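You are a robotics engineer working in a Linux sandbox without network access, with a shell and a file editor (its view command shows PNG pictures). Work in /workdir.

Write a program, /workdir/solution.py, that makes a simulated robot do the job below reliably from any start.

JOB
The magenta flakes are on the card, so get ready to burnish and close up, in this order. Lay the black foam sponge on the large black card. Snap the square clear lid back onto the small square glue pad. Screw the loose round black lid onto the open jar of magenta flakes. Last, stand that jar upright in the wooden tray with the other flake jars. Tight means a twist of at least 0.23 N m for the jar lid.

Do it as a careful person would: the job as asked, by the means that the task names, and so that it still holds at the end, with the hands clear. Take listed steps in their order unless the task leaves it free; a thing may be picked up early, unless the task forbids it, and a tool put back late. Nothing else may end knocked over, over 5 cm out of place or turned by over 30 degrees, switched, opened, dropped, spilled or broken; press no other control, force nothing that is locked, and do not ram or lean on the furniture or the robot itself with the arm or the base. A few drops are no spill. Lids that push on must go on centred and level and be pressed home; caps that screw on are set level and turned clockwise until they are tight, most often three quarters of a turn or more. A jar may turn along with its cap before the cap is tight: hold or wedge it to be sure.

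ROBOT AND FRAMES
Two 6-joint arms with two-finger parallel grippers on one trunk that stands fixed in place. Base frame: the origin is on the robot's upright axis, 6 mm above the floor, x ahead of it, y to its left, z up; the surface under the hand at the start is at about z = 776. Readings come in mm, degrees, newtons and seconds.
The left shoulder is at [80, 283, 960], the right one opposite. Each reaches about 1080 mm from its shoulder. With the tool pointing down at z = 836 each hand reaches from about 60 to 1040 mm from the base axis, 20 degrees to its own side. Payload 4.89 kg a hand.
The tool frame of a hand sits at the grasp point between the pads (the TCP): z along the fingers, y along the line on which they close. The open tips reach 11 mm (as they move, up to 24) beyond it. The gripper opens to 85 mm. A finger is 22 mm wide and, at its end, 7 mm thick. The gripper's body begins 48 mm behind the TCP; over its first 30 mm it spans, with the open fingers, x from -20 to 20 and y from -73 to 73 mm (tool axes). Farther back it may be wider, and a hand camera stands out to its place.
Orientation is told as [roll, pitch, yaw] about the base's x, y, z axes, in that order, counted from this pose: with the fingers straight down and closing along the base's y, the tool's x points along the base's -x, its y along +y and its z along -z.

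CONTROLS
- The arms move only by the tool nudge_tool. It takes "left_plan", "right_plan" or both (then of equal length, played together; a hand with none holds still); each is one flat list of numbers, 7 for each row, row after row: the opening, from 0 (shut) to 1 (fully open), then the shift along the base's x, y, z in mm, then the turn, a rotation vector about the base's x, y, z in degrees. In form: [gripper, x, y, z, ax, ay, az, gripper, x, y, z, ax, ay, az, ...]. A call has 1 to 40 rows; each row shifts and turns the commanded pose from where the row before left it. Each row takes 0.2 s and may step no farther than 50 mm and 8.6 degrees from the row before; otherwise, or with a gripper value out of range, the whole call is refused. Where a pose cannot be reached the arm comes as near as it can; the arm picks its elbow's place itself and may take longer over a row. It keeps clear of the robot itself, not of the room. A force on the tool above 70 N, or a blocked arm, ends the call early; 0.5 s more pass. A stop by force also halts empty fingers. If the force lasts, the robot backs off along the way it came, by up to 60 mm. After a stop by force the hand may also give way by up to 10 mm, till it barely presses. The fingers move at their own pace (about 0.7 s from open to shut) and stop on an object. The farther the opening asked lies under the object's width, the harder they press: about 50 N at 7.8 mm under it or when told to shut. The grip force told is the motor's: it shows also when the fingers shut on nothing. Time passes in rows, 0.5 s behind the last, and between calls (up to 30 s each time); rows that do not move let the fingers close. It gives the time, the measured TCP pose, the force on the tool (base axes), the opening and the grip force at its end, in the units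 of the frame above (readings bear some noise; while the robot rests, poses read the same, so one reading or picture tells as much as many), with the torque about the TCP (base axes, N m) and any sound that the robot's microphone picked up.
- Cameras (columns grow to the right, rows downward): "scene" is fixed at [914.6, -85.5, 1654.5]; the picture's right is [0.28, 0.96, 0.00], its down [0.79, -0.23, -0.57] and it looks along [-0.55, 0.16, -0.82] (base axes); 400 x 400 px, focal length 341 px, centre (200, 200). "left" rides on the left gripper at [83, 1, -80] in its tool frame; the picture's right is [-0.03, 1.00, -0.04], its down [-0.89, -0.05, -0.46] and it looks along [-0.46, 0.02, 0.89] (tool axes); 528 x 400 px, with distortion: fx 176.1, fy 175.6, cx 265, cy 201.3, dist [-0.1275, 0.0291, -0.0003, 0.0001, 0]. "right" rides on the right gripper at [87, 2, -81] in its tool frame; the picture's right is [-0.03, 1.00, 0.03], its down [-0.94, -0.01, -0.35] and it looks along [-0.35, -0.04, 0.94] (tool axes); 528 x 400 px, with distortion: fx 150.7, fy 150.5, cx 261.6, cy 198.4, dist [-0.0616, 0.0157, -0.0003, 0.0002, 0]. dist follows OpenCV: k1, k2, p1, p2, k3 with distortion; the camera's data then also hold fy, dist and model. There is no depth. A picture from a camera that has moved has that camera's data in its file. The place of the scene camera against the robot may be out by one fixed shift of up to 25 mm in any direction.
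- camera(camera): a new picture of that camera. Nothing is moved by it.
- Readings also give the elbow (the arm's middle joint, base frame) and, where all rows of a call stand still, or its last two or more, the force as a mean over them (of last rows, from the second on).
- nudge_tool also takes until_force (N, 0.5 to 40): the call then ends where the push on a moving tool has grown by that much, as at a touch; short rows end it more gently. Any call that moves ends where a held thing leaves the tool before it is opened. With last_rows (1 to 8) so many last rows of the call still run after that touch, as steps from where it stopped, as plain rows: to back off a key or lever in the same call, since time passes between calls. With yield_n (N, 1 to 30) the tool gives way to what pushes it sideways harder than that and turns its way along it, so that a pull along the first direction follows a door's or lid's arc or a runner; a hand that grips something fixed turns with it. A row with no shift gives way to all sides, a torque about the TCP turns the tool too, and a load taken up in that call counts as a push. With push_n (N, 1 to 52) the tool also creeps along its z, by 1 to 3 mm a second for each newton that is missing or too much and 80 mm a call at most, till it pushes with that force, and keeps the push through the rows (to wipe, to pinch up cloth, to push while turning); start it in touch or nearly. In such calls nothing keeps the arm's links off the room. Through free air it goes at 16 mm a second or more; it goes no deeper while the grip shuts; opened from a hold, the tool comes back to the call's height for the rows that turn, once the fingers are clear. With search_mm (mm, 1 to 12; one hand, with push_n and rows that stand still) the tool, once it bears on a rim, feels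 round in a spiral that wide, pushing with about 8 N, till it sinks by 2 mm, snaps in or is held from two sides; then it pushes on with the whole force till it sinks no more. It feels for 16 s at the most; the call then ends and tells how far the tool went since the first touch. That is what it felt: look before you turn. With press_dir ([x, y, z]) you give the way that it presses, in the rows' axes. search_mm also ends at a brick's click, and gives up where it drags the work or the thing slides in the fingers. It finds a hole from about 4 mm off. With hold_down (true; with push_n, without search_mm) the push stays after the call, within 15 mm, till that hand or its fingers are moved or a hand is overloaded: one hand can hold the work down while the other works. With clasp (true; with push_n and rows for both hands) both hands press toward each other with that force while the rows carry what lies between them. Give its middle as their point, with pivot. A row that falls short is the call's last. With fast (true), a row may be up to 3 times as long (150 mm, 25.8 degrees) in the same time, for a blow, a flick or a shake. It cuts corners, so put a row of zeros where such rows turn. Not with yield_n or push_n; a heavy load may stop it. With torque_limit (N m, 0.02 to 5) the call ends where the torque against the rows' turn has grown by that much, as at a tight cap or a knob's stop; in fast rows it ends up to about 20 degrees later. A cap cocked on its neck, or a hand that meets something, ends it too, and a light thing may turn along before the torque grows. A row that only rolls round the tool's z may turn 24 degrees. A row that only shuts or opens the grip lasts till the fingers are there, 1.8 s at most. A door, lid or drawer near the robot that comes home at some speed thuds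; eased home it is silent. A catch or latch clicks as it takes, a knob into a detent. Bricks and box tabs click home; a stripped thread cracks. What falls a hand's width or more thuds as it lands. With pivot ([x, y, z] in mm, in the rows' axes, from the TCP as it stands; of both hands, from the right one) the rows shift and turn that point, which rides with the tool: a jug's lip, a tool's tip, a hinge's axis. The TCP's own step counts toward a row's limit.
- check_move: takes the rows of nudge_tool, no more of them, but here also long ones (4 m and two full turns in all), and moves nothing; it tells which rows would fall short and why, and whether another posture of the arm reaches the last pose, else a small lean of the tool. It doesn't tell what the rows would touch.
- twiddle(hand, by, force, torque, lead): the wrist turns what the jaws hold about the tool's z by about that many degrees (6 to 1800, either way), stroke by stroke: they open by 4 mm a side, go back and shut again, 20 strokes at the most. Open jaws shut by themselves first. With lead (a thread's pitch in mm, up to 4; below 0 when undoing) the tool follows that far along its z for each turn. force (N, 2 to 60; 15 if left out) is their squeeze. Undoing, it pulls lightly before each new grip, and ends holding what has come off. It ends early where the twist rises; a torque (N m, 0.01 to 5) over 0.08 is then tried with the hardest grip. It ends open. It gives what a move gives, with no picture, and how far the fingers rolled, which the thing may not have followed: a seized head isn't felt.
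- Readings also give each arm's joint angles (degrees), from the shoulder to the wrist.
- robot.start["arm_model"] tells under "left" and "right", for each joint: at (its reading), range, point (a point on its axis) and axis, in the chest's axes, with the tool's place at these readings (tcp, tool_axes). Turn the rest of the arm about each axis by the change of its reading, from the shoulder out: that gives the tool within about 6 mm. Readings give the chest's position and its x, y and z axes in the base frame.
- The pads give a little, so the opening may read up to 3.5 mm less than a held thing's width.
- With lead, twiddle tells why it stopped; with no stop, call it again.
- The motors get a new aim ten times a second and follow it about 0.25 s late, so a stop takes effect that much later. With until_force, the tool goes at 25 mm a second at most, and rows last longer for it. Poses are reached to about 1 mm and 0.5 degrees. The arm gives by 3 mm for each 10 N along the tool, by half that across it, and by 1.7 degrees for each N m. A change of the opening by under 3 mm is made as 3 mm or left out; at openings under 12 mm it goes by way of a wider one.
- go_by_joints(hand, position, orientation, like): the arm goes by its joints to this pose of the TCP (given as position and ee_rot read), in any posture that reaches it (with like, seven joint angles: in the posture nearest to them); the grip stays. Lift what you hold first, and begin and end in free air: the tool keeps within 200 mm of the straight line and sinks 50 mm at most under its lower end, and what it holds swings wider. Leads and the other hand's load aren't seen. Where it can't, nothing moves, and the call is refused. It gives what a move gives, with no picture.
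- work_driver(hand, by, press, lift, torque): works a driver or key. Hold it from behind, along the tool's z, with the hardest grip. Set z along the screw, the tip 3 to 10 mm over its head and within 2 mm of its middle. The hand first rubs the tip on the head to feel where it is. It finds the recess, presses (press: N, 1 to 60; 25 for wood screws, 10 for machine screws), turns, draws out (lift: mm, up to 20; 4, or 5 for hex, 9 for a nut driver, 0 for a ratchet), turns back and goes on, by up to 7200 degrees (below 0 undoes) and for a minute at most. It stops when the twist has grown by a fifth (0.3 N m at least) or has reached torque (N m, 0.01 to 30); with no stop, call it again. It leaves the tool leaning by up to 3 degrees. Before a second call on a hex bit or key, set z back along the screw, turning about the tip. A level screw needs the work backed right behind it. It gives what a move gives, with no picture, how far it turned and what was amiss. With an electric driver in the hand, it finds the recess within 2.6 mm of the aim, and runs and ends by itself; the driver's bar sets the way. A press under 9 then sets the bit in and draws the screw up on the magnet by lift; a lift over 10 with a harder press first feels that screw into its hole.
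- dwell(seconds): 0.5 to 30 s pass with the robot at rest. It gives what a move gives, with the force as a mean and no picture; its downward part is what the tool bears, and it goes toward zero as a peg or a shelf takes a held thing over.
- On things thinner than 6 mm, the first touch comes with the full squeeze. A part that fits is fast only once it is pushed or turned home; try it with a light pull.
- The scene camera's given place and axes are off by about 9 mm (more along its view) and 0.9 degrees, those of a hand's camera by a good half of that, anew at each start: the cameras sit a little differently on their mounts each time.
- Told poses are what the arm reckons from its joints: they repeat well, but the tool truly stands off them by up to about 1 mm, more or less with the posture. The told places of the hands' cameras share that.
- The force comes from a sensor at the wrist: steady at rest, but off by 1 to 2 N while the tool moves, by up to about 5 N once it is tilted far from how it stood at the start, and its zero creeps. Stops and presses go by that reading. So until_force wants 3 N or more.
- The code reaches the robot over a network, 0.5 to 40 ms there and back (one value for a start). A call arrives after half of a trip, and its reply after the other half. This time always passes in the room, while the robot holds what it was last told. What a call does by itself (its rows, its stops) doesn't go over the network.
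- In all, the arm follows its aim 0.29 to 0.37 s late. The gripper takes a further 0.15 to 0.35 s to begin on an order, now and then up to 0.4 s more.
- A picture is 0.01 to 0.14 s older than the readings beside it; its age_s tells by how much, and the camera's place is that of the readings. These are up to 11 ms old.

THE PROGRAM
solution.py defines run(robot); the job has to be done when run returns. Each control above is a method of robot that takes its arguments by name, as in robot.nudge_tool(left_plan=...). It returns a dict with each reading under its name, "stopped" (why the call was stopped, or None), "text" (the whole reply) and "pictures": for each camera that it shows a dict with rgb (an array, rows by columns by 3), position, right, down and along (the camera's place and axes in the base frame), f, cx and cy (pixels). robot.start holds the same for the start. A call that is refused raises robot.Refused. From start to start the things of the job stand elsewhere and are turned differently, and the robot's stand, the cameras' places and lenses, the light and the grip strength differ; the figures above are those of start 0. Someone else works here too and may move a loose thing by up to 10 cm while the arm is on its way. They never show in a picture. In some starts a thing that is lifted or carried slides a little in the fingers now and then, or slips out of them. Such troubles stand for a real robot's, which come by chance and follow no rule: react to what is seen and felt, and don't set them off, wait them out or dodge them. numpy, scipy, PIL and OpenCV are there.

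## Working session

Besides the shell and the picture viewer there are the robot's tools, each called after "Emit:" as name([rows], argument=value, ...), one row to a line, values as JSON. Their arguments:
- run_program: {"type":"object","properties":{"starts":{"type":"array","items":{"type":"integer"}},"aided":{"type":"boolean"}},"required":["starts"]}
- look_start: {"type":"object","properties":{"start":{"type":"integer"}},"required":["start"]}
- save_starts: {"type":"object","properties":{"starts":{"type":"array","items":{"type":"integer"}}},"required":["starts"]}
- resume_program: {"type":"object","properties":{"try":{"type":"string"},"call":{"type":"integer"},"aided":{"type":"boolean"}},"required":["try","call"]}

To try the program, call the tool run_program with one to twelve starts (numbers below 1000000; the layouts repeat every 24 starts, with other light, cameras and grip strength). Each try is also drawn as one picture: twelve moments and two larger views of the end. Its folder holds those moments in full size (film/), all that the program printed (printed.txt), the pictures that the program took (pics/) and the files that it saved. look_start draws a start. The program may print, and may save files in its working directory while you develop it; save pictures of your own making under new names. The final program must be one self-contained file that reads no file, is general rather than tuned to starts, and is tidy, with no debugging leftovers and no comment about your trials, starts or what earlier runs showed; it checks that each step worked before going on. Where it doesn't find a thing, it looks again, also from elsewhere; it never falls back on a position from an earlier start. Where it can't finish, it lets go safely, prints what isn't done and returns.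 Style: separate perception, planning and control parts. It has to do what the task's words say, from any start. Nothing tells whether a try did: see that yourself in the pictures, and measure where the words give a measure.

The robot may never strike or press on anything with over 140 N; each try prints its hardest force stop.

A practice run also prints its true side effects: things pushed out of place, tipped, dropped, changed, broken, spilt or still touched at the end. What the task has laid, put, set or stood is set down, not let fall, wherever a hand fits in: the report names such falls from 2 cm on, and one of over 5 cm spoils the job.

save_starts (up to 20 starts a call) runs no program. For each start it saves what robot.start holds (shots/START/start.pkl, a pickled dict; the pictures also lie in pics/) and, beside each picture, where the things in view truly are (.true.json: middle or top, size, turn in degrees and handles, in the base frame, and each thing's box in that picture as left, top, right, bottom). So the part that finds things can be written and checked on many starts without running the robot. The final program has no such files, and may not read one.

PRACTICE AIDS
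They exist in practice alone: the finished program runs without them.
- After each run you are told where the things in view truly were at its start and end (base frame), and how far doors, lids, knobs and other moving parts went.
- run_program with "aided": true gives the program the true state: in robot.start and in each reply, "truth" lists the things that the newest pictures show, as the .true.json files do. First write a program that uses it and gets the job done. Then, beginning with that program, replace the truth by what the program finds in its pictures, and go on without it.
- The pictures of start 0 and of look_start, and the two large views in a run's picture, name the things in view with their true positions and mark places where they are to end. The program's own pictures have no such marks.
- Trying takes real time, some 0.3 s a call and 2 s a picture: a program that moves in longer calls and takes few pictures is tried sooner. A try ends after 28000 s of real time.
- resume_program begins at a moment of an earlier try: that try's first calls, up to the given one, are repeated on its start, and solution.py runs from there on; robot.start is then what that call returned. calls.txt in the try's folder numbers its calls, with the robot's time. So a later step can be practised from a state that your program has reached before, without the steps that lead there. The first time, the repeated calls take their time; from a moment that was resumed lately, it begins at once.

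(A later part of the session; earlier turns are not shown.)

Emit:
run_program(starts=[0,8,5,7], aided=true)

```text
start 0: the program ran to its end; ended at 322 s after 218 calls; force stops 0; side effects: none; picture: runs/012_start0/film.png
truly, at the start (base frame, mm): burnishing sponge middle [742.0, 281.0, 789.0]; large black card middle [610.0, -14.0, 776.0], its own corners [[487.0, 117.0, 776.0], [517.0, -167.0, 776.0], [732.0, -145.0, 777.0], [702.0, 140.0, 776.0]], 100% lying open; mini stamp pad middle [311.0, -191.0, 781.0], turned 52.0 degrees; magenta flake jar middle [365.0, 173.0, 787.0], turned 146.0 degrees; wooden jar tray top [311.0, 327.0, 777.0], turned -176.0 degrees; heart stamp middle [630.0, 373.0, 798.0], turned -110.0 degrees; pen cap middle [627.0, -272.0, 782.0], turned -93.0 degrees; ring stamp middle [544.0, 421.0, 798.0], turned -71.0 degrees; soft mop brush middle [497.0, 402.0, 781.0], turned -6.0 degrees; glue pen middle [579.0, -268.0, 782.0], turned -93.0 degrees; small non-stick sheet middle [789.0, -290.0, 776.0], its own corners [[825.0, -201.0, 776.0], [694.0, -274.0, 776.0], [753.0, -379.0, 776.0], [884.0, -306.0, 776.0]], 100% lying open; star stamp middle [720.0, 476.0, 798.0], turned -137.0 degrees; jar lid middle [619.0, 544.0, 797.0], turned -48.0 degrees; blister tray middle [734.0, 278.0, 784.0], turned -77.0 degrees; jar lid middle [361.0, 357.0, 801.0], turned -143.0 degrees; jar lid middle [364.0, 304.0, 801.0], turned 142.0 degrees
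truly, at the end (base frame, mm): burnishing sponge middle [611.0, -17.0, 789.0]; large black card middle [610.0, -14.0, 776.0], its own corners [[487.0, 117.0, 776.0], [517.0, -167.0, 776.0], [732.0, -145.0, 777.0], [702.0, 140.0, 776.0]], 100% lying open; mini stamp pad middle [311.0, -191.0, 781.0], turned 52.0 degrees; magenta flake jar middle [365.0, 173.0, 787.0], turned 146.0 degrees; wooden jar tray top [311.0, 327.0, 777.0], turned -176.0 degrees; pad lid middle [374.0, -281.0, 780.0], turned -123.0 degrees; jar lid middle [364.0, -31.0, 779.0], turned -89.0 degrees; card blank middle [591.0, -571.0, 774.0], its own corners [[514.0, -524.0, 774.0], [521.0, -629.0, 774.0], [669.0, -618.0, 774.0], [661.0, -513.0, 774.0]], 100% lying open; glue pen middle [579.0, -268.0, 782.0], turned -93.0 degrees; card blank middle [599.0, -701.0, 774.0], its own corners [[528.0, -645.0, 774.0], [523.0, -750.0, 774.0], [670.0, -757.0, 774.0], [675.0, -652.0, 774.0]], 100% lying open; pen cap middle [627.0, -272.0, 782.0], turned -93.0 degrees; card blank middle [607.0, -836.0, 774.0], its own corners [[530.0, -788.0, 774.0], [536.0, -893.0, 774.0], [684.0, -884.0, 774.0], [678.0, -779.0, 774.0]], 100% lying open; embossing heat tool middle [831.0, -515.0, 801.0], turned 171.0 degrees
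truly, parts that move: window box lid turns from 0 (shut) to 170 (open) degrees: -0 at the start, -0 to -0 on the way, -0 at the end; box dust tab turns from 95 (shut) to 0 (open) degrees: 0 at the start, 0 to 0 on the way, 0 at the end; box flap turns from 0 (shut) to 150 (open) degrees: 88 at the start, 88 to 88 on the way, 88 at the end; heat tool switch slides from 0 (shut) to 14 (open) mm: 0 at the start, 0 to 0 on the way, 0 at the end
and out
Trouble while trying to lay the sponge on the card: the left hand did not get to its place.
MOVE FAIL left P([ 201.7 -164.5  976. ] -45.3 [-0.1 -0.3]) | P([ 201.7 -164.5  893.8] -45.3 [-0.1 -0.3]) F[-0.1 -0.5  0.2] tw-0.00 w85.1 sq0.0  [63.6, 22.1, 0.0, 101.8, 124.2, 90.2, 18.2] time: 304.1
left_position: [201.7, -164.5, 893.8]
left_ee_rot: [0.1, -0.3, -45.3]
left_contact_force: [-0.1, -0.5, 0.2]
left_torque: [0.08, -0.02, 0.0]
left_width: 85.1
left_grasp_force: 0.0
left_joint angles: [63.6, 22.1, 0.0, 101.8, 124.2, 90.2, 18.2]
left_elbow: [125.0, 273.9, 1354.2]
left hand o
Trouble while trying to lay the sponge on the card: the left hand did not get to its place.
MOVE FAIL left P([ 201.7 -164.5  976. ] -45.3 [-0.1 -0.3]) | P([ 201.7 -164.5  893.8] -45.3 [-0.1 -0.3]) F[ 0.1 -0.5  0.3] tw0.01 w85.1 sq0.1  [63.6, 22.1, 0.0, 101.8, 124.2, 90.2, 18.2] time: 310.2
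left_position: [201.7, -164.5, 893.8]
left_ee_rot: [0.1, -0.3, -45.3]
left_contact_force: [0.1, -0.5, 0.3]
left_torque: [0.08, 0.01, 0.01]
left_width: 85.1
left_grasp_force: 0.1
left_joint angles: [63.6, 22.1, 0.0, 101.8, 124.2, 90.2, 18.2]
left_elbow: [125.0, 273.9, 1354.2]
left hand ou
Trouble while trying to lay the sponge on the card: the left hand did not get to its place.
MOVE FAIL left P([ 201.7 -164.5  976. ] -45.3 [-0.1 -0.3]) | P([ 201.7 -164.5  893.8] -45.3 [-0.1 -0.3]) F[ 0.  -0.4  0.2] tw-0.00 w85.1 sq0.1  [63.6, 22.1, 0.0, 101.8, 124.2, 90.2, 18.2] time: 316.2
left_position: [201.7, -164.5, 893.8]
left_ee_rot: [0.1, -0.3, -45.3]
left_contact_force: [0.0, -0.4, 0.2]
left_torque: [0.07, -0.01, 0.0]
left_width: 85.1
left_grasp_force: 0.1
left_joint angles: [63.6, 22.1, 0.0, 101.8, 124.2, 90.2, 18.2]
left_elbow: [125.0, 273.9, 1354.2]
left hand ou
Trouble while trying to lay the sponge on the card: the left hand did not get to its place.
MOVE FAIL left P([ 201.7 -164.5  976. ] -45.3 [-0.1 -0.3]) | P([ 201.7 -164.5  893.8] -45.3 [-0.1 -0.3]) F[ 0.1 -0.7  0.5] tw-0.00 w85.1 sq0.0  [63.6, 22.1, 0.0, 101.8, 124.2, 90.2, 18.2] time: 322.3
left_position: [201.7, -164.5, 893.8]
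left_ee_rot: [0.1, -0.3, -45.3]
left_contact_force: [0.1, -0.7, 0.5]
left_torque: [0.1, 0.01, 0.0]
left_width: 85.1
left_grasp_force: 0.0
left_joint angles: [63.6, 22.1, 0.0, 101.8, 124.2, 90.2, 18.2]
left_elbow: [125.0, 273.9, 1354.2]
left hand out 
Not done: lay the sponge on the card; snap the clear lid onto the glue pad; screw the black lid onto the jar; stand the jar in the tray
table 773.2 pictures 67 real 386

start 8: the program ran to its end; ended at 783 s after 409 calls; force stops 0; side effects: none; picture: runs/012_start8/film.png
truly, at the start (base frame, mm): burnishing sponge middle [969.0, 105.0, 795.0]; large black card middle [807.0, -175.0, 782.0], its own corners [[699.0, -31.0, 782.0], [699.0, -317.0, 781.0], [915.0, -318.0, 782.0], [915.0, -32.0, 782.0]], 100% lying open; mini stamp pad middle [501.0, -287.0, 786.0], turned -86.0 degrees; magenta flake jar middle [590.0, 202.0, 792.0], turned -156.0 degrees; wooden jar tray top [593.0, 364.0, 783.0], turned -27.0 degrees; pad lid middle [531.0, -410.0, 785.0], turned -55.0 degrees; jar lid middle [562.0, -166.0, 784.0], turned -95.0 degrees; glue pen middle [750.0, -424.0, 787.0], turned -99.0 degrees; jar lid middle [535.0, 363.0, 806.0], turned 6.0 degrees; pen cap middle [798.0, -433.0, 787.0], turned -99.0 degrees; soft mop brush middle [741.0, 250.0, 787.0], turned -174.0 degrees; jar lid middle [605.0, 388.0, 806.0], turned -44.0 degrees; wooden jar tray middle [593.0, 364.0, 788.0], turned -27.0 degrees; jar lid middle [559.0, 411.0, 806.0], turned -69.0 degrees; paper sheet middle [830.0, -146.0, 781.0], its own corners [[720.0, -8.0, 781.0], [724.0, -287.0, 781.0], [940.0, -284.0, 781.0], [936.0, -5.0, 781.0]], 100% lying open; paper sheet middle [839.0, -147.0, 781.0], its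 own corners [[729.0, -9.0, 781.0], [733.0, -289.0, 781.0], [949.0, -285.0, 784.0], [945.0, -6.0, 781.0]], 100% lying open
truly, at the end (base frame, mm): burnishing sponge middle [814.0, -180.0, 795.0]; large black card middle [807.0, -175.0, 782.0], its own corners [[699.0, -31.0, 782.0], [699.0, -317.0, 781.0], [915.0, -318.0, 782.0], [915.0, -32.0, 782.0]], 100% lying open; mini stamp pad middle [502.0, -288.0, 786.0], turned -89.0 degrees; magenta flake jar middle [662.0, 229.0, 792.0], turned -143.0 degrees; wooden jar tray top [593.0, 364.0, 783.0], turned -27.0 degrees; jar lid middle [559.0, 411.0, 806.0], turned -69.0 degrees; jar lid middle [535.0, 363.0, 806.0], turned 6.0 degrees; gold flake jar middle [559.0, 411.0, 796.0], turned -69.0 degrees; green flake jar middle [535.0, 363.0, 796.0], turned 6.0 degrees; jar lid middle [605.0, 388.0, 806.0], turned -44.0 degrees; silver flake jar middle [605.0, 388.0, 796.0], turned -44.0 degrees; pad lid middle [502.0, -288.0, 791.0], turned -88.0 degrees; wooden jar tray middle [593.0, 364.0, 788.0], turned -27.0 degrees; glue pen middle [750.0, -424.0, 787.0], turned -99.0 degrees; jar lid middle [662.0, 229.0, 802.0], turned 61.0 degrees; pen cap middle [798.0, -433.0, 787.0], turned -99.0 degrees
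truly, parts that move: box dust tab turns from 95 (shut) to 0 (open) degrees: -0 at the start, -0 to -0 on the way, -0 at the end; dial turns from 0 (shut) to 355 (open) degrees: 0 at the start, 0 to 0 on the way, 0 at the end; kitchen scale tare button slides from 0 (shut) to 2 (open) mm: -0 at the start, -0 to -0 on the way, -0 at the end; window box lid turns from 0 (shut) to 170 (open) degrees: -0 at the start, -0 to -0 on the way, -0 at the end; box flap turns from 0 (shut) to 150 (open) degrees: 88 at the start, 88 to 88 on the way, 88 at the end
den tray [593.2 364.3] y-26.6 s1.002 q0.83>,V2] TRUE [593.0, 364.0, 783.0] y-27.0 tNone 
 676.8 search V2 shut jar [593.2 364.3] 96.72 778.52 {'count': 1} -> [<shut jar [581.5 402.5] y0.0 s1.000 q0.10>] 
 676.8 jar_is_in_tray   -> False 
 686.0 search V2 shut jar [662.5 228.8] 35 778.52 {'count': 1} -> [<shut jar [662.5 228.8] y0.0 s1.000 q0.96>] 
 686.0 locate  left shut jar  -> [<shut jar [662.5 229. ] y1.7 s0.989 q0.96>,V2] 
 698.9   play left 24 {'until_force': 4.0} stopped in row 22  | P([662.5 229.5 798.7] -13.5 [ 0.2 -0.3]) F[ 0.1 -0.6  1.1] tw0.01 w56.1 sq0.0  
 703.3 take left shut jar 778.55  -> None | P([662.2 229.4 821.7] -13.0 [-0.1 -0.1]) F[-0.1  0.  -0.4] tw0.01 w42.0 sq62.3  
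 708.0 search V1 wooden tray [593.2 364.3] 30 778.52 {'count': 1} -> [<wooden tray [602.2 357.9] y157.1 s1.000 q0.51>] 
Trouble while trying to stand the jar in the tray: the wooden tray has been moved.
 717.5   play left 24 {'until_force': 4.0} stopped in row 22  | P([662.2 229.1 821.7] -17.5 [0. 0.]) F[ 0.6 -0.3  1. ] tw0.00 w42.0 sq62.0  TRUE [662.0, 229.0, 792.0] y-137.0 t0 [779.0, 806.0]
 717.5 lower_load  left  -> 0.03 
 732.7 search V2 wooden tray [593.2 364.3] 35 778.52 {'count': 1} -> [<wooden tray [594.1 362.1] y153.8 s1.000 q0.83>] 
 732.7 locate  left wooden tray  -> [<wooden tray [593.4 364.5] y-26.6 s1.002 q0.83>,V2] TRUE [593.0, 364.0, 783.0] y-27.0 tNone 
 732.7 search V2 shut jar [593.4 364.5] 96.72 778.52 {'count': 1} -> [<shut jar [581.7 402.8] y0.0 s1.000 q0.07>] 
 732.7 jar_is_in_tray   -> False 
 742.0 search V2 shut jar [662.2 229.1] 35 778.52 {'count': 1} -> [<shut jar [662.2 229.1] y0.0 s1.000 q0.96>] 
 742.0 locate  left shut jar  -> [<shut jar [662.3 229. ] y3.7 s0.987 q0.96>,V2] 
 753.9   play left 24 {'until_force': 4.0} stopped in row 23  | P([662.2 228.9 798.7] -11.4 [-0.1  0. ]) F[ 0.  -0.6  1.2] tw0.01 w55.2 sq0.3  
 759.0 take left shut jar 778.35  -> None | P([662.4 228.7 821.9] -11.4 [ 0.4 -0.3]) F[ 0.  -0.6 -0.2] tw-0.00 w41.7 sq61.8  
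 763.7 search V1 wooden tray [593.4 364.5] 30 778.52 {'count': 1} -> [<wooden tray [602.4 358.2] y157.1 s1.000 q0.51>] 
Trouble while trying to stand the jar in the tray: the wooden tray has been moved.
 773.2   play left 24 {'until_force': 4.0} stopped in row 23  | P([662.8 228.8 821.8] -17.5 [-0.1 -0.1]) F[-0.1 -0.3  1. ] tw-0.00 w41.7 sq62.6  TRUE [662.0, 228.0, 792.0] y-143.0 t0 [779.0, 806.0]
 773.2 lower_load  left  -> -0.27 
Not done: stand the jar in the tray
table 778.5 pictures 73 real 1084

start 5: the program ran to its end; ended at 759 s after 469 calls; force stops 0; side effects: none; picture: runs/012_start5/film.png
truly, at the start (base frame, mm): burnishing sponge middle [853.0, 232.0, 800.0]; large black card middle [685.0, -44.0, 787.0], its own corners [[580.0, 101.0, 787.0], [574.0, -185.0, 786.0], [790.0, -190.0, 787.0], [796.0, 96.0, 787.0]], 100% lying open; mini stamp pad middle [297.0, -154.0, 791.0], turned -82.0 degrees; magenta flake jar middle [528.0, 39.0, 797.0], turned 37.0 degrees; wooden jar tray top [474.0, 254.0, 788.0], turned -168.0 degrees; jar lid middle [519.0, 291.0, 811.0], turned -135.0 degrees; jar lid middle [530.0, 239.0, 811.0], turned 150.0 degrees; jar lid middle [480.0, 227.0, 811.0], turned 175.0 degrees; soft mop brush middle [626.0, 382.0, 792.0], turned -13.0 degrees; wooden jar tray middle [474.0, 254.0, 793.0], turned -168.0 degrees; ring stamp middle [706.0, 345.0, 808.0], turned -35.0 degrees; heart stamp middle [704.0, 417.0, 808.0], turned -76.0 degrees; glue pen middle [623.0, -293.0, 792.0], turned -101.0 degrees; pen cap middle [670.0, -303.0, 793.0], turned -101.0 degrees; pad lid middle [423.0, -280.0, 790.0], turned -94.0 degrees; star stamp middle [834.0, 406.0, 808.0], turned -74.0 degrees
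truly, at the end (base frame, mm): burnishing sponge middle [684.0, -47.0, 800.0]; large black card middle [685.0, -44.0, 787.0], its own corners [[580.0, 101.0, 787.0], [574.0, -185.0, 786.0], [790.0, -190.0, 787.0], [796.0, 96.0, 787.0]], 100% lying open; mini stamp pad middle [297.0, -153.0, 791.0], turned -82.0 degrees; wooden jar tray top [474.0, 254.0, 788.0], turned -168.0 degrees; jar lid middle [519.0, 291.0, 811.0], turned -135.0 degrees; jar lid middle [432.0, 259.0, 811.0], turned 69.0 degrees; card blank middle [597.0, -595.0, 784.0], its own corners [[526.0, -539.0, 784.0], [520.0, -644.0, 784.0], [668.0, -651.0, 784.0], [674.0, -547.0, 784.0]], 100% lying open; soft mop brush middle [626.0, 382.0, 792.0], turned -13.0 degrees; wooden jar tray middle [474.0, 254.0, 793.0], turned -168.0 degrees; jar lid middle [480.0, 227.0, 811.0], turned 175.0 degrees; jar lid middle [530.0, 239.0, 811.0], turned 150.0 degrees; glue pen middle [623.0, -293.0, 792.0], turned -101.0 degrees; heart stamp middle [704.0, 417.0, 808.0], turned -76.0 degrees; card blank middle [589.0, -725.0, 784.0], its own corners [[525.0, -660.0, 784.0], [507.0, -764.0, 784.0], [652.0, -789.0, 784.0], [671.0, -686.0, 784.0]], 100% lying open; ring stamp middle [706.0, 345.0, 808.0], turned -35.0 degrees; pen cap middle [670.0, -303.0, 793.0], turned -101.0 degrees
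truly, parts that move: window box lid turns from 0 (shut) to 170 (open) degrees: -0 at the start, -0 to -0 on the way, -0 at the end; box dust tab turns from 95 (shut) to 0 (open) degrees: 0 at the start, 0 to 0 on the way, 0 at the end; box flap turns from 0 (shut) to 150 (open) degrees: 88 at the start, 88 to 88 on the way, 88 at the end; heat tool switch slides from 0 (shut) to 14 (open) mm: 0 at the start, 0 to 0 on the way, 0 at the end
he tray: the wooden tray is not to be found.
 603.0 search V16 black card [640.00,0.00] 530.00 783.28  -> [<black card [683.6 -46.4] y90.0 s1.000 q0.92>,<black card [173.6  13.6] y83.1 s1.000 q0.38>,<black card [ 149.6 -334.4] y90.0 s1.000 q0.13>,<black card [1061.6  -10.4] y55.4 s1.000 q0.08>] 
 603.0 search V16 wooden tray [640.00,0.00] 530.00 783.28  -> [<wooden tray [219.2 -32.7] y88.4 s1.000 q0.48>,<wooden tray [ 818.1 -368.8] y111.3 s1.000 q0.46>,<wooden tray [469.8 260.6] y13.1 s1.000 q0.45>,<wooden tray [268.1 440.9] y85.1 s1.000 q0.44>] 
 616.2 search V2 wooden tray [219.2 -32.7] 35 783.28 {'count': 1} -> [<wooden tray [214.  -65.4] y85.1 s1.000 q0.32>] 
 625.7 search V2 wooden tray [ 818.1 -368.8] 35 783.28 {'count': 1} -> [<wooden tray [ 812.9 -361.8] y111.3 s1.000 q0.42>] 
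Trouble while trying to stand the jar in the tray: the wooden tray is not to be found.
 669.8 search V16 black card [640.00,0.00] 530.00 783.28  -> [<black card [683.6 -46.4] y90.0 s1.000 q0.92>,<black card [173.6   7.6] y83.1 s1.000 q0.38>,<black card [ 143.6 -334.4] y86.5 s1.000 q0.12>,<black card [1061.6  -10.4] y55.4 s1.000 q0.08>] 
 669.8 search V16 wooden tray [640.00,0.00] 530.00 783.28  -> [<wooden tray [219.2 -32.7] y88.4 s1.000 q0.47>,<wooden tray [469.8 260.6] y13.1 s1.000 q0.46>,<wooden tray [ 818.1 -368.8] y111.3 s1.000 q0.45>,<wooden tray [268.1 440.9] y85.1 s1.000 q0.43>] 
 683.2 search V2 wooden tray [219.2 -32.7] 35 783.28 {'count': 1} -> [<wooden tray [214.  -65.4] y85.1 s1.000 q0.32>] 
 692.0 search V2 wooden tray [469.8 260.6] 35 783.28 {'count': 1} -> [<wooden tray [473.7 255.4] y13.1 s1.000 q0.55>] 
Trouble while trying to stand the jar in the tray: the wooden tray is not to be found.
 734.5 search V16 black card [640.00,0.00] 530.00 783.28  -> [<black card [683.6 -46.4] y90.0 s1.000 q0.92>,<black card [173.6   7.6] y83.1 s1.000 q0.38>,<black card [ 143.6 -334.4] y86.5 s1.000 q0.12>,<black card [1061.6  -10.4] y55.4 s1.000 q0.11>] 
 734.5 search V16 wooden tray [640.00,0.00] 530.00 783.28  -> [<wooden tray [219.2 -29.7] y88.4 s1.000 q0.47>,<wooden tray [ 818.1 -368.8] y111.3 s1.000 q0.45>,<wooden tray [469.8 260.6] y13.1 s1.000 q0.44>,<wooden tray [268.1 440.9] y85.1 s1.000 q0.43>] 
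 747.9 search V2 wooden tray [219.2 -29.7] 35 783.28 {'count': 1} -> [<wooden tray [217.1 -62.4] y88.4 s1.000 q0.31>] 
Trouble while trying to stand the jar in the tray: the wooden tray is not to be found.
Not done: stand the jar in the tray
table 783.3 pictures 148 real 994

start 7: the program ran to its end; ended at 403 s after 216 calls; force stops 0; side effects: none; picture: runs/012_start7/film.png
truly, at the start (base frame, mm): burnishing sponge middle [755.0, 283.0, 799.0]; large black card middle [633.0, -16.0, 786.0], its own corners [[507.0, 110.0, 786.0], [546.0, -173.0, 786.0], [760.0, -143.0, 787.0], [721.0, 140.0, 787.0]], 100% lying open; mini stamp pad middle [461.0, -354.0, 791.0], turned -133.0 degrees; magenta flake jar middle [262.0, 113.0, 797.0], turned 67.0 degrees; wooden jar tray top [335.0, 224.0, 788.0], turned 158.0 degrees; jar lid middle [394.0, 230.0, 811.0], turned -169.0 degrees; jar lid middle [374.0, 180.0, 811.0], turned 116.0 degrees; paper sheet middle [652.0, 15.0, 786.0], its own corners [[524.0, 137.0, 786.0], [567.0, -139.0, 786.0], [780.0, -106.0, 786.0], [737.0, 170.0, 786.0]], 100% lying open; paper sheet middle [661.0, 15.0, 786.0], its own corners [[533.0, 137.0, 786.0], [576.0, -139.0, 786.0], [789.0, -106.0, 789.0], [746.0, 170.0, 786.0]], 100% lying open; ring stamp middle [613.0, 375.0, 808.0], turned -33.0 degrees; glue pen middle [612.0, -271.0, 792.0], turned -91.0 degrees; gold flake jar middle [374.0, 180.0, 801.0], turned 116.0 degrees; blister tray middle [748.0, 280.0, 795.0], turned -75.0 degrees; soft mop brush middle [509.0, 395.0, 791.0], turned -166.0 degrees; pen cap middle [660.0, -274.0, 792.0], turned -91.0 degrees; star stamp middle [698.0, 367.0, 808.0], turned -57.0 degrees
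truly, at the end (base frame, mm): burnishing sponge middle [636.0, -16.0, 799.0]; large black card middle [633.0, -16.0, 786.0], its own corners [[507.0, 110.0, 786.0], [546.0, -173.0, 786.0], [760.0, -143.0, 787.0], [721.0, 140.0, 787.0]], 100% lying open; mini stamp pad middle [461.0, -353.0, 791.0], turned -133.0 degrees; wooden jar tray top [336.0, 224.0, 788.0], turned 158.0 degrees; pad lid middle [461.0, -353.0, 796.0], turned -43.0 degrees; soft mop brush middle [509.0, 395.0, 791.0], turned -166.0 degrees; jar lid middle [604.0, 540.0, 807.0], turned -100.0 degrees; small dish middle [564.0, 630.0, 798.0], turned -69.0 degrees; ring stamp middle [613.0, 375.0, 808.0], turned -33.0 degrees; card blank middle [635.0, -574.0, 784.0], its own corners [[556.0, -530.0, 784.0], [567.0, -634.0, 784.0], [714.0, -618.0, 784.0], [703.0, -514.0, 784.0]], 100% lying open; jar lid middle [394.0, 230.0, 811.0], turned -169.0 degrees; heart stamp middle [683.0, 449.0, 808.0], turned -122.0 degrees; jar lid middle [305.0, 249.0, 811.0], turned 73.0 degrees; glue pen middle [612.0, -271.0, 792.0], turned -91.0 degrees; wooden jar tray middle [336.0, 224.0, 793.0], turned 158.0 degrees; star stamp middle [698.0, 367.0, 808.0], turned -57.0 degrees
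truly, parts that move: window box lid turns from 0 (shut) to 170 (open) degrees: -0 at the start, -0 to -0 on the way, -0 at the end; box dust tab turns from 95 (shut) to 0 (open) degrees: 0 at the start, 0 to 0 on the way, 0 at the end; box flap turns from 0 (shut) to 150 (open) degrees: 88 at the start, 88 to 88 on the way, 88 at the end; kitchen scale tare button slides from 0 (shut) to 2 (open) mm: -0 at the start, -0 to -0 on the way, -0 at the end; heat tool switch slides from 0 (shut) to 14 (open) mm: 0 at the start, 0 to 0 on the way, 0 at the end
.0]
 347.0   play left 29 {'torque_limit': 0.16} stopped in row 3 ( | P([455.8  20.2 868.4] -55.4 [-30.1   0.2]) F[-0.5  0.9  0.9] tw-0.30 w42.0 sq68.0  TRUE [456.0, 6.0, 844.0] y89.0 t30 [822.0, 865.0]
 348.1   play left 29 {'torque_limit': 0.16} stopped in row 3 ( | P([455.8  20.2 868.6] -57.2 [-30.1   0.1]) F[-0.2  1.   0.8] tw-0.38 w42.0 sq68.2  TRUE [456.0, 6.0, 844.0] y89.0 t30 [823.0, 866.0]
 349.2   play left 28 {'torque_limit': 0.16} stopped in row 3 ( | P([456.   20.  868.9] -59.5 [-30.2   0.1]) F[-0.7  0.5  0.9] tw-0.36 w42.0 sq67.8  TRUE [456.0, 6.0, 844.0] y88.0 t30 [823.0, 866.0]
 350.3   play left 27 {'torque_limit': 0.16} stopped in row 3 ( | P([456.2  19.8 869.2] -61.8 [-30.1  -0. ]) F[-0.9  0.9  0.5] tw-0.35 w42.0 sq68.2  TRUE [456.0, 6.0, 845.0] y87.0 t30 [823.0, 866.0]
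 351.4   play left 27 {'torque_limit': 0.16} stopped in row 3 ( | P([456.5  19.7 869.5] -64.2 [-30.  -0.]) F[-0.8  0.7  0.6] tw-0.38 w42.0 sq68.0  TRUE [456.0, 5.0, 845.0] y87.0 t30 [823.0, 867.0]
 352.5   play left 26 {'torque_limit': 0.16} stopped in row 3 ( | P([456.8  19.9 870. ] -66.3 [-30.   -0.1]) F[-0.3  0.4  0.8] tw-0.24 w42.0 sq68.3  TRUE [457.0, 5.0, 846.0] y86.0 t30 [824.0, 867.0]
 353.5   play left 25 {'torque_limit': 0.16} stopped in row 3 ( | P([457.2  19.8 870.3] -67.3 [-30.2   0.1]) F[-0.5  0.1  0. ] tw0.10 w42.0 sq68.3  TRUE [457.0, 5.0, 846.0] y85.0 t30 [824.0, 868.0]
 354.5   play left 25 {'torque_limit': 0.16} stopped in row 3 ( | P([457.6  19.6 870.6] -68.2 [-30.2  -0.1]) F[ 0.  -0.3  0.8] tw0.16 w42.0 sq67.5  TRUE [458.0, 5.0, 846.0] y84.0 t30 [824.0, 868.0]
The jar's lid is turned to 0.57 N m.
Done: screw the black lid onto the jar.
 372.3 search V1 wooden tray [335.7 223.4] 30 783.28 {'count': 1} -> [<wooden tray [332.5 226.3] y157.1 s1.000 q0.63>] 
 380.4   play left 24 {'until_force': 4.0} stopped in row 20  | P([304.8 249.5 829.5] -36.5 [ 0.1 -0.2]) F[ 0.  -0.7  1.2] tw0.01 w42.0 sq67.9  TRUE [305.0, 249.0, 801.0] y116.0 t0 [788.0, 815.0]
 380.4 lower_load  left  -> 3.50 
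 395.9 search V2 wooden tray [335.7 223.4] 35 783.28 {'count': 1} -> [<wooden tray [336.6 224.3] y157.1 s1.000 q0.67>] 
 395.9 locate  left wooden tray  -> [<wooden tray [335.9 223.3] y-21.8 s0.996 q0.67>,V2] TRUE [336.0, 224.0, 788.0] y158.0 tNone 
 395.9 search V2 shut jar [335.9 223.3] 96.72 783.28 {'count': 1} -> [<shut jar [304.2 249.1] y0.0 s1.000 q0.96>] 
 395.9 jar_is_in_tray   -> True 
Done: stand the jar in the tray.
The job is done.
table 783.3 pictures 43 real 612
```

```bash
cd /workdir; cut -c1-210 runs/012_start7/printed.txt | head -62; echo; cut -c1-230 runs/012_start0/printed.txt | sed -n 8,36p
```

```text
  39.5 search V16 black card [640.00,0.00] 530.00 776.00  -> [<black card [641.6 -16.4] y96.9 s1.000 q0.85>,<black card [1001.6  241.6] y176.5 s1.000 q0.19>,<black card [131.6 -10.4] y96.9 s1.000 q0.18>,<black 
  51.2   play right 38 {'until_force': 4.0} stopped in row 23  | P([ 582.7 -132.1  810.9] 29.2 [-0.1  0.4]) F[-0.1  0.1  0.8] tw0.01 w19.6 sq0.1  
  70.3 calibrate Camera(mount=array([ -4.6,   3. , -14.7,   0.6,  -0. ,  -0.2]), white=array([237. , 218. , 207.6], dtype=float V4 [ 582.1 -132.4] 786.06  -> 0.72 
  70.3 calibrate_camera  right  -> 786.06 
  89.5   play left 38 {'until_force': 4.0} stopped in row 23  | P([556.1  81.9 811.3] -34.3 [-0.   0.1]) F[ 0.2 -0.1  1.5] tw0.00 w20.3 sq0.0  
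 108.0 calibrate Camera(mount=array([ 1.7,  0.2, -7.8,  0.2,  0.5,  0.4]), white=array([198.6, 195.1, 185. ], dtype=float32)) V4 [556.1  82. ] 786.49  -> 0.84 
 108.0 calibrate_camera  left  -> 786.49 
 108.0 search V16 black card [640.00,0.00] 530.00 783.28  -> [<black card [635.6 -16.4] y96.9 s1.000 q0.91>,<black card [995.6 247.6] y176.5 s1.000 q0.18>,<black card [125.6 -10.4] y93.5 s1.000 q0.17>,<black ca
 108.0 search V16 wooden tray [640.00,0.00] 530.00 783.28  -> [<wooden tray [332.3 223.9] y160.4 s1.000 q0.55>,<wooden tray [ 949.5 -301.6] y75.3 s1.000 q0.49>,<wooden tray [ 197.8 -426.9] y94.9 s1.000 q0.29>,<
 108.0 search V16 black lid [640.00,0.00] 530.00 783.28  -> [<black lid [387.5 -42.5] y0.0 s1.000 q0.95>,<black lid [182.5  97.5] y0.0 s1.000 q0.59>,<black lid [947.5  70. ] y0.0 s1.000 q0.53>,<black lid [185. 
 108.0 search V16 open jar [640.00,0.00] 530.00 783.28  -> [<open jar [263. 113.] y0.0 s1.000 q0.96>,<open jar [870.5 315.5] y0.0 s1.000 q0.57>,<open jar [ 873.  -384.5] y0.0 s1.000 q0.54>,<open jar [495.5 465.
 108.0 search V16 glue pad [640.00,0.00] 530.00 783.28  -> [<glue pad [ 460.8 -353.8] y45.0 s1.000 q0.86>,<glue pad [1142.8 -186.1] y12.9 s1.000 q0.41>,<glue pad [616.2 372.2] y57.9 s1.000 q0.37>,<glue pad [114
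 108.0 faint_spots V16 [640.00,0.00] 530.00 783.28  -> [<clear lid [ 396. -294.] y0.0 s1.000 q2.41>,<clear lid [ 874. -472.] y0.0 s1.000 q1.55>,<clear lid [426. 166.] y0.0 s1.000 q1.50>,<clear lid [342. 316.] y
 108.0 search V16 sponge [640.00,0.00] 530.00 783.28  -> [<sponge [755.3 282.8] y127.1 s1.000 q0.85>,<sponge [1087.8  235.3] y95.3 s1.000 q0.71>,<sponge [ 172.8 -162.2] y84.7 s1.000 q0.69>,<sponge [ 172.8 -502.
Done: look over the bench.
 132.7 search V2 sponge [755.3 282.8] 35 783.28 {'count': 1} -> [<sponge [753.2 283.2] y127.1 s1.000 q0.90>] 
 132.7 locate  left sponge  -> [<sponge [754.9 283. ] y-51.2 s1.028 q0.90>,V2] TRUE [755.0, 283.0, 799.0] yNone tNone 
 132.7 lies_on_card V2 <sponge [754.9 283. ] y-51.2 s1.028 q0.90> 783.28  -> False 
 141.9   play left 16 {'until_force': 4.0} stopped in row 14  | P([754.6 282.5 826.8] -51.2 [0. 0.]) F[ 0.3 -0.4  2.1] tw0.02 w34.3 sq0.6  
 146.0 take left sponge 787.28  -> None | P([754.8 282.4 828.9] -51.2 [0. 0.]) F[ 0.2 -0.2  1.1] tw0.00 w8.8 sq2.4  TRUE [755.0, 283.0, 799.0] yNone tNone 
 154.9   play left 9 {'until_force': 3.0}  | P([635.8 -16.4 829. ] -51.2 [0. 0.]) F[ 0.1 -0.1  0.9] tw0.02 w8.8 sq2.0  TRUE [636.0, -16.0, 799.0] yNone tNone 
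 170.4 search V2 sponge [635.8 -16.4] 35 783.28 {'count': 1} -> [<sponge [633.6 -16.1] y127.1 s1.000 q0.77>] 
 170.4 locate  left sponge  -> [<sponge [635.7 -16.2] y-51.7 s1.058 q0.77>,V2] TRUE [636.0, -16.0, 799.0] yNone tNone 
 170.4 lies_on_card V2 <sponge [635.7 -16.2] y-51.7 s1.058 q0.77> 783.28  -> True 
Done: lay the sponge on the card.
 185.6 search V2 glue pad [ 460.8 -353.8] 35 783.28 {'count': 1} -> [<glue pad [ 460.3 -352.9] y45.0 s1.000 q0.93>] 
 185.6 locate  right glue pad  -> [<glue pad [ 460.7 -353.3] y-42.6 s0.993 q0.93>,V2] TRUE [461.0, -354.0, 791.0] y-133.0 t0 [784.0, 799.0]
 194.2 search V2 clear lid [ 396. -294.] 35 783.28 {'count': 1} -> [<clear lid [ 395.7 -294.3] y28.4 s1.000 q0.57>] 
 194.2 locate  right clear lid  -> [<clear lid [ 395.7 -294.2] y27.0 s1.011 q0.57>,V2] TRUE [396.0, -294.0, 790.0] y-63.0 t0 [784.0, 796.0]
 206.2   play right 24 {'until_force': 4.0} stopped in row 22  | P([ 396.5 -294.3  804.4] 27.0 [ 0.  -0.1]) F[1.  0.1 0.5] tw0.01 w49.3 sq0.6  
 210.6 take right clear lid 782.87  -> None | P([ 395.9 -293.6  809.8] 27.0 [-0.3  0.2]) F[ 0.1  0.  -0.3] tw0.00 w34.6 sq45.7  TRUE [396.0, -294.0, 790.0] y-63.0 t0 [784.0, 796.0]
 214.4 search V1 glue pad [ 460.7 -353.3] 30 783.28 {'count': 1} -> [<glue pad [ 461.1 -352.9] y45.0 s1.000 q0.95>] 
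 222.1   play right 24 {'until_force': 4.0} stopped in row 19  | P([ 461.  -353.7  816.8] 47.4 [-0.2 -0.1]) F[ 0.4 -0.3  0.5] tw0.00 w34.6 sq45.9  TRUE [461.0, -354.0, 797.0] y-43.0 t0 [791.0, 803.0]
 222.1 lower_load  right  -> 6.60 
 225.9   play right 19 {'until_force': 32.0} stopped in row 16  | P([ 461.7 -353.4  815.6] 47.4 [-0.3 -0. ]) F[0.2 0.  1.8] tw0.00 w34.6 sq46.0 snap TRUE [462.0, -354.0, 796.0] y-43.0 t0 [789.0, 802.0]
Done: snap the clear lid onto the glue pad.
 242.7 search V2 wooden tray [332.3 223.9] 35 783.28 {'count': 1} -> [<wooden tray [336.2 224.8] y157.1 s1.000 q0.80>] 
 242.7 locate  left wooden tray  -> [<wooden tray [335.7 223.4] y-21.7 s0.995 q0.80>,V2] TRUE [335.0, 224.0, 788.0] y158.0 tNone 
 251.7 search V2 open jar [263. 113.] 35 783.28 {'count': 1} -> [<open jar [261.  113.5] y0.0 s1.000 q0.96>] 
 251.7 locate  left open jar  -> [<open jar [262.5 112.4] y2.6 s0.966 q0.96>,V2] TRUE [262.0, 113.0, 797.0] y67.0 t0 [784.0, 811.0]
 260.6 search V2 black lid [387.5 -42.5] 35 783.28 {'count': 1} -> [<black lid [390.  -42.5] y0.0 s1.000 q0.96>] 
 260.6 locate  left black lid  -> [<black lid [389.7 -42. ] y3.4 s0.989 q0.96>,V2] TRUE [389.0, -42.0, 789.0] y-87.0 t0 [784.0, 795.0]
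 273.5   play left 24 {'until_force': 4.0} stopped in row 22  | P([389.2 -42.3 803.6] -56.6 [-0.2 -0. ]) F[ 0.  -0.5  1.3] tw0.01 w56.0 sq0.1  
 277.8 take left black lid 783.43  -> None | P([390.4 -42.4 808.5] -56.6 [ 0.1 -0.3]) F[ 0.3 -0.6  0.1] tw-0.01 w41.6 sq68.3  TRUE [390.0, -42.0, 789.0] y-87.0 t0 [784.0, 795.0]
 284.5 search V1 open jar [262.5 112.4] 30 783.28 {'count': 1} -> [<open jar [263.  112.9] y0.0 s1.000 q0.96>] 
 291.0   play left 24 {'until_force': 4.0} stopped in row 12  | P([262.8 112.1 828.3] 53.4 [ 0.1 -0.2]) F[ 0.  -0.5  1.2] tw0.01 w41.6 sq68.3  TRUE [262.0, 112.0, 809.0] y23.0 t0 [804.0, 815.0]
 291.0 lower_load  left  -> 19.95 
 291.0 take left shut jar 783.28  -> None | P([262.8 112.1 828.3] 53.4 [ 0.1 -0.2]) F[ 0.  -0.5  1.2] tw0.01 w41.6 sq68.3  TRUE [262.0, 112.0, 797.0] y67.0 t0 [784.0, 811.0]
 292.3   play left 1 {'push_n': 25}  | P([263.1 111.8 828.1] 53.4 [ 0.2 -0. ]) F[-2.6  3.1 24.5] tw-0.00 w41.6 sq68.6  TRUE [263.0, 112.0, 797.0] y67.0 t0 [784.0, 811.0]
 295.8   play left 12 {'push_n': 25, 'torque_limit': 0.25}  | P([263.1 111.3 826.7] -166.6 [-0.1 -0.1]) F[-2.4  0.1 23.4] tw0.01 w41.6 sq67.9  TRUE [264.0, 112.0, 797.0] y64.0 t0 [784.0, 811.0]
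 308.3   play left 0 {}  | P([262.6 112.7 826.2] 53.5 [ 0.6 -0.4]) F[ 0.1 -1.   0.5] tw0.01 w42.0 sq68.3  TRUE [263.0, 113.0, 797.0] y63.0 t0 [784.0, 811.0]
 309.6   play left 1 {'push_n': 25}  | P([262.8 112.4 826. ] 53.5 [ 0.6 -0.6]) F[-4.2  3.  26.2] tw-0.00 w42.0 sq68.6  TRUE [263.0, 113.0, 797.0] y63.0 t0 [784.0, 811.0]
 312.7   play left 8 {'push_n': 25, 'torque_limit': 0.25}  | P([265.  109.6 825.7] -96.3 [-0.2 -0.7]) F[ 2.7 -4.  23.8] tw0.08 w42.0 sq68.1  TRUE [265.0, 109.0, 797.0] y35.0 t0 [784.0, 811.0]
 315.9 take left shut jar 783.28  -> None | P([262.5 112.6 826. ] -96.4 [ 0.8 -0.6]) F[ 0.1 -0.6  0.9] tw-0.00 w42.0 sq67.7  TRUE [263.0, 113.0, 797.0] y35.0 t1 [783.0, 812.0]
 336.9   play right 11 {'until_force': 6.0}  | P([455.1 -10.1 840.1] -90.1 [60.1  0.2]) F[ 1.5 -2.4  1.4] tw0.05 w61.9 sq0.1  
 340.5   play left 34 {'torque_limit': 0.16} stopped in row 3 ( | P([455.   20.5 867.3] -42.1 [-30.  -0.]) F[-0.1  0.1  0.4] tw-0.22 w42.0 sq67.9  TRUE [455.0, 6.0, 843.0] y92.0 t30 [821.0, 864.0]
 341.6   play left 33 {'torque_limit': 0.16} stopped in row 3 ( | P([455.2  20.5 867.5] -44.7 [-30.  -0.]) F[-0.2  1.3  0.5] tw-0.26 w42.0 sq68.2  TRUE [455.0, 6.0, 843.0] y91.0 t30 [821.0, 864.0]
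 342.6   play left 32 {'torque_limit': 0.16} stopped in row 3 ( | P([455.4  20.3 867.7] -46.8 [-29.7   0.1]) F[-0.6 -0.2  0.6] tw-0.29 w42.0 sq68.4  TRUE [455.0, 6.0, 843.0] y91.0 t30 [821.0, 864.0]
 343.7   play left 32 {'torque_limit': 0.16} stopped in row 3 ( | P([455.7  20.3 867.8] -48.9 [-29.8   0.2]) F[-0.9  0.5  1.1] tw-0.31 w42.0 sq68.3  TRUE [455.0, 6.0, 843.0] y91.0 t30 [822.0, 864.0]
 344.8   play left 31 {'torque_limit': 0.16} stopped in row 3 ( | P([455.7  20.4 868.1] -50.8 [-30.    0.2]) F[-1.2  0.3  0.2] tw-0.35 w42.0 sq67.8  TRUE [455.0, 6.0, 843.0] y90.0 t30 [822.0, 865.0]
 345.9   play left 30 {'torque_limit': 0.16} stopped in row 3 ( | P([455.9  20.3 868.3] -53.2 [-30.1   0.2]) F[-0.7  0.6  0.9] tw-0.34 w42.0 sq67.9  TRUE [456.0, 6.0, 844.0] y90.0 t30 [822.0, 865.0]
 347.0   play left 29 {'torque_limit': 0.16} stopped in row 3 ( | P([455.8  20.2 868.4] -55.4 [-30.1   0.2]) F[-0.5  0.9  0.9] tw-0.30 w42.0 sq68.0  TRUE [456.0, 6.0, 844.0] y89.0 t30 [822.0, 865.0]

 109.5 search V16 black card [640.00,0.00] 530.00 773.23  -> [<black card [611.6 -16.4] y96.9 s1.000 q0.90>,<black card [959.6 241.6] y173.1 s1.000 q0.23>,<black card [ 119.6 -340.4] y110.8 s1.000 q0.22>,<black card [161.6  13.6] 
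 109.5 search V16 wooden tray [640.00,0.00] 530.00 773.23  -> [<wooden tray [307.8 327.8] y3.3 s1.000 q0.71>,<wooden tray [ 885.3 -326.1] y166.9 s1.000 q0.44>,<wooden tray [ 888.4 -179.4] y163.6 s1.000 q0.35>,<wooden tray [ 738.7 
 109.5 search V16 black lid [640.00,0.00] 530.00 773.23  -> [<black lid [365. -30.] y0.0 s1.000 q0.97>,<black lid [180.  90.] y0.0 s1.000 q0.65>,<black lid [185.  -92.5] y0.0 s1.000 q0.62>,<black lid [180.  277.5] y0.0 s1.000 q0.4
 109.5 search V16 open jar [640.00,0.00] 530.00 773.23  -> [<open jar [365.5 173. ] y0.0 s1.000 q0.93>,<open jar [683.   35.5] y0.0 s1.000 q0.45>,<open jar [688. 478.] y0.0 s1.000 q0.35>,<open jar [483. 473.] y0.0 s1.000 q0.30>] 
 109.5 search V16 glue pad [640.00,0.00] 530.00 773.23  -> [<glue pad [ 310.9 -191.6] y51.4 s1.000 q0.66>,<glue pad [888.4 167.3] y0.0 s1.000 q0.32>,<glue pad [356.3 354.3] y12.9 s1.000 q0.31>,<glue pad [1025.9 -415.7] y6.4 s1.000
 109.5 faint_spots V16 [640.00,0.00] 530.00 773.23  -> [<clear lid [ 380. -288.] y0.0 s1.000 q1.98>,<clear lid [ 742. -466.] y0.0 s1.000 q1.76>,<clear lid [276. 406.] y0.0 s1.000 q1.74>,<clear lid [404. 168.] y0.0 s1.000 q1.70>] 
 109.5 search V16 sponge [640.00,0.00] 530.00 773.23  -> [<sponge [742.8 282.8] y127.1 s1.000 q0.84>,<sponge [ 170.3 -177.2] y95.3 s1.000 q0.72>,<sponge [ 170.3 -509.7] y84.7 s1.000 q0.69>,<sponge [170.3   0.3] y95.3 s1.000 q0.67>
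Done: look over the bench.
 134.0 search V2 sponge [742.8 282.8] 35 773.23 {'count': 1} -> [<sponge [740.7 283.2] y127.1 s1.000 q0.91>] 
 134.0 locate  left sponge  -> [<sponge [741.7 281.9] y-53.7 s1.031 q0.91>,V2] TRUE [742.0, 281.0, 789.0] yNone tNone 
 134.0 lies_on_card V2 <sponge [741.7 281.9] y-53.7 s1.031 q0.91> 773.23  -> False 
 142.8   play left 16 {'until_force': 4.0} stopped in row 14  | P([741.3 281.7 816.7] -53.7 [-0.1  0.1]) F[-0.1 -0.3  1.9] tw0.02 w34.0 sq0.3  
 146.9 take left sponge 777.23  -> None | P([741.  281.4 819.1] -53.7 [-0.1  0.1]) F[-0.6 -0.2  1. ] tw0.01 w8.7 sq2.2  TRUE [741.0, 281.0, 789.0] yNone tNone 
 157.0   play left 9 {'until_force': 3.0}  | P([611.8 -16.7 819.1] -53.7 [-0.1  0.1]) F[-0.8  0.5  0.4] tw0.03 w8.7 sq2.6  TRUE [611.0, -17.0, 789.0] yNone tNone 
 172.1 search V2 sponge [611.8 -16.7] 35 773.23 {'count': 1} -> [<sponge [612.1 -16.4] y127.1 s1.000 q0.70>] 
 183.9 search V3 sponge [611.8 -16.7] 170 773.23  -> [<sponge [612.1 -16.4] y127.1 s1.000 q0.70>,<sponge [594.6  18.6] y105.9 s1.000 q0.08>,<sponge [629.6 -51.4] y105.9 s1.000 q0.05>,<sponge [ 532.1 -126.4] y95.3 s1.000 q0.02>] 
 191.6 search V2 sponge [612.1 -16.4] 35 773.23 {'count': 1} -> [<sponge [612.4 -16.1] y127.1 s1.000 q0.70>] 
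 230.8 search V16 black card [640.00,0.00] 530.00 773.23  -> [<black card [611.6 -16.4] y96.9 s1.000 q0.91>,<black card [959.6 241.6] y173.1 s1.000 q0.25>,<black card [ 119.6 -340.4] y110.8 s1.000 q0.22>,<black card [113.6  37.6] 
 230.8 search V16 sponge [640.00,0.00] 530.00 773.23  -> [<sponge [ 170.3 -162.2] y84.7 s1.000 q0.71>,<sponge [ 170.3 -202.2] y95.3 s1.000 q0.70>,<sponge [1050.3  215.3] y84.7 s1.000 q0.69>,<sponge [ 170.3 -512.2] y84.7 s1.000 q0.
MOVE FAIL left P([  87.  -181.6  893.2] -169.3 [0. 0.]) | P([ 169.  -162.6  893.8] -80.3 [ 0.  -0.2]) F[ 0.2 -0.7  0.1] tw0.02 w85.1 sq0.1  [66.4, 21.1, 0.0, 103.2, 124.4, 90.2, -13.9] time: 243.6
left_position: [169.0, -162.6, 893.8]
left_ee_rot: [0.2, 0.0, -80.3]
left_contact_force: [0.2, -0.7, 0.1]
left_torque: [0.1, 0.02, 0.02]
left_width: 85.1
left_grasp_force: 0.1
left_joint angles: [66.4, 21.1, 0.0, 103.2, 124.4, 90.2, -13.9]
left_elbow: [114.9, 277.0, 1357.1]
left hand out
```

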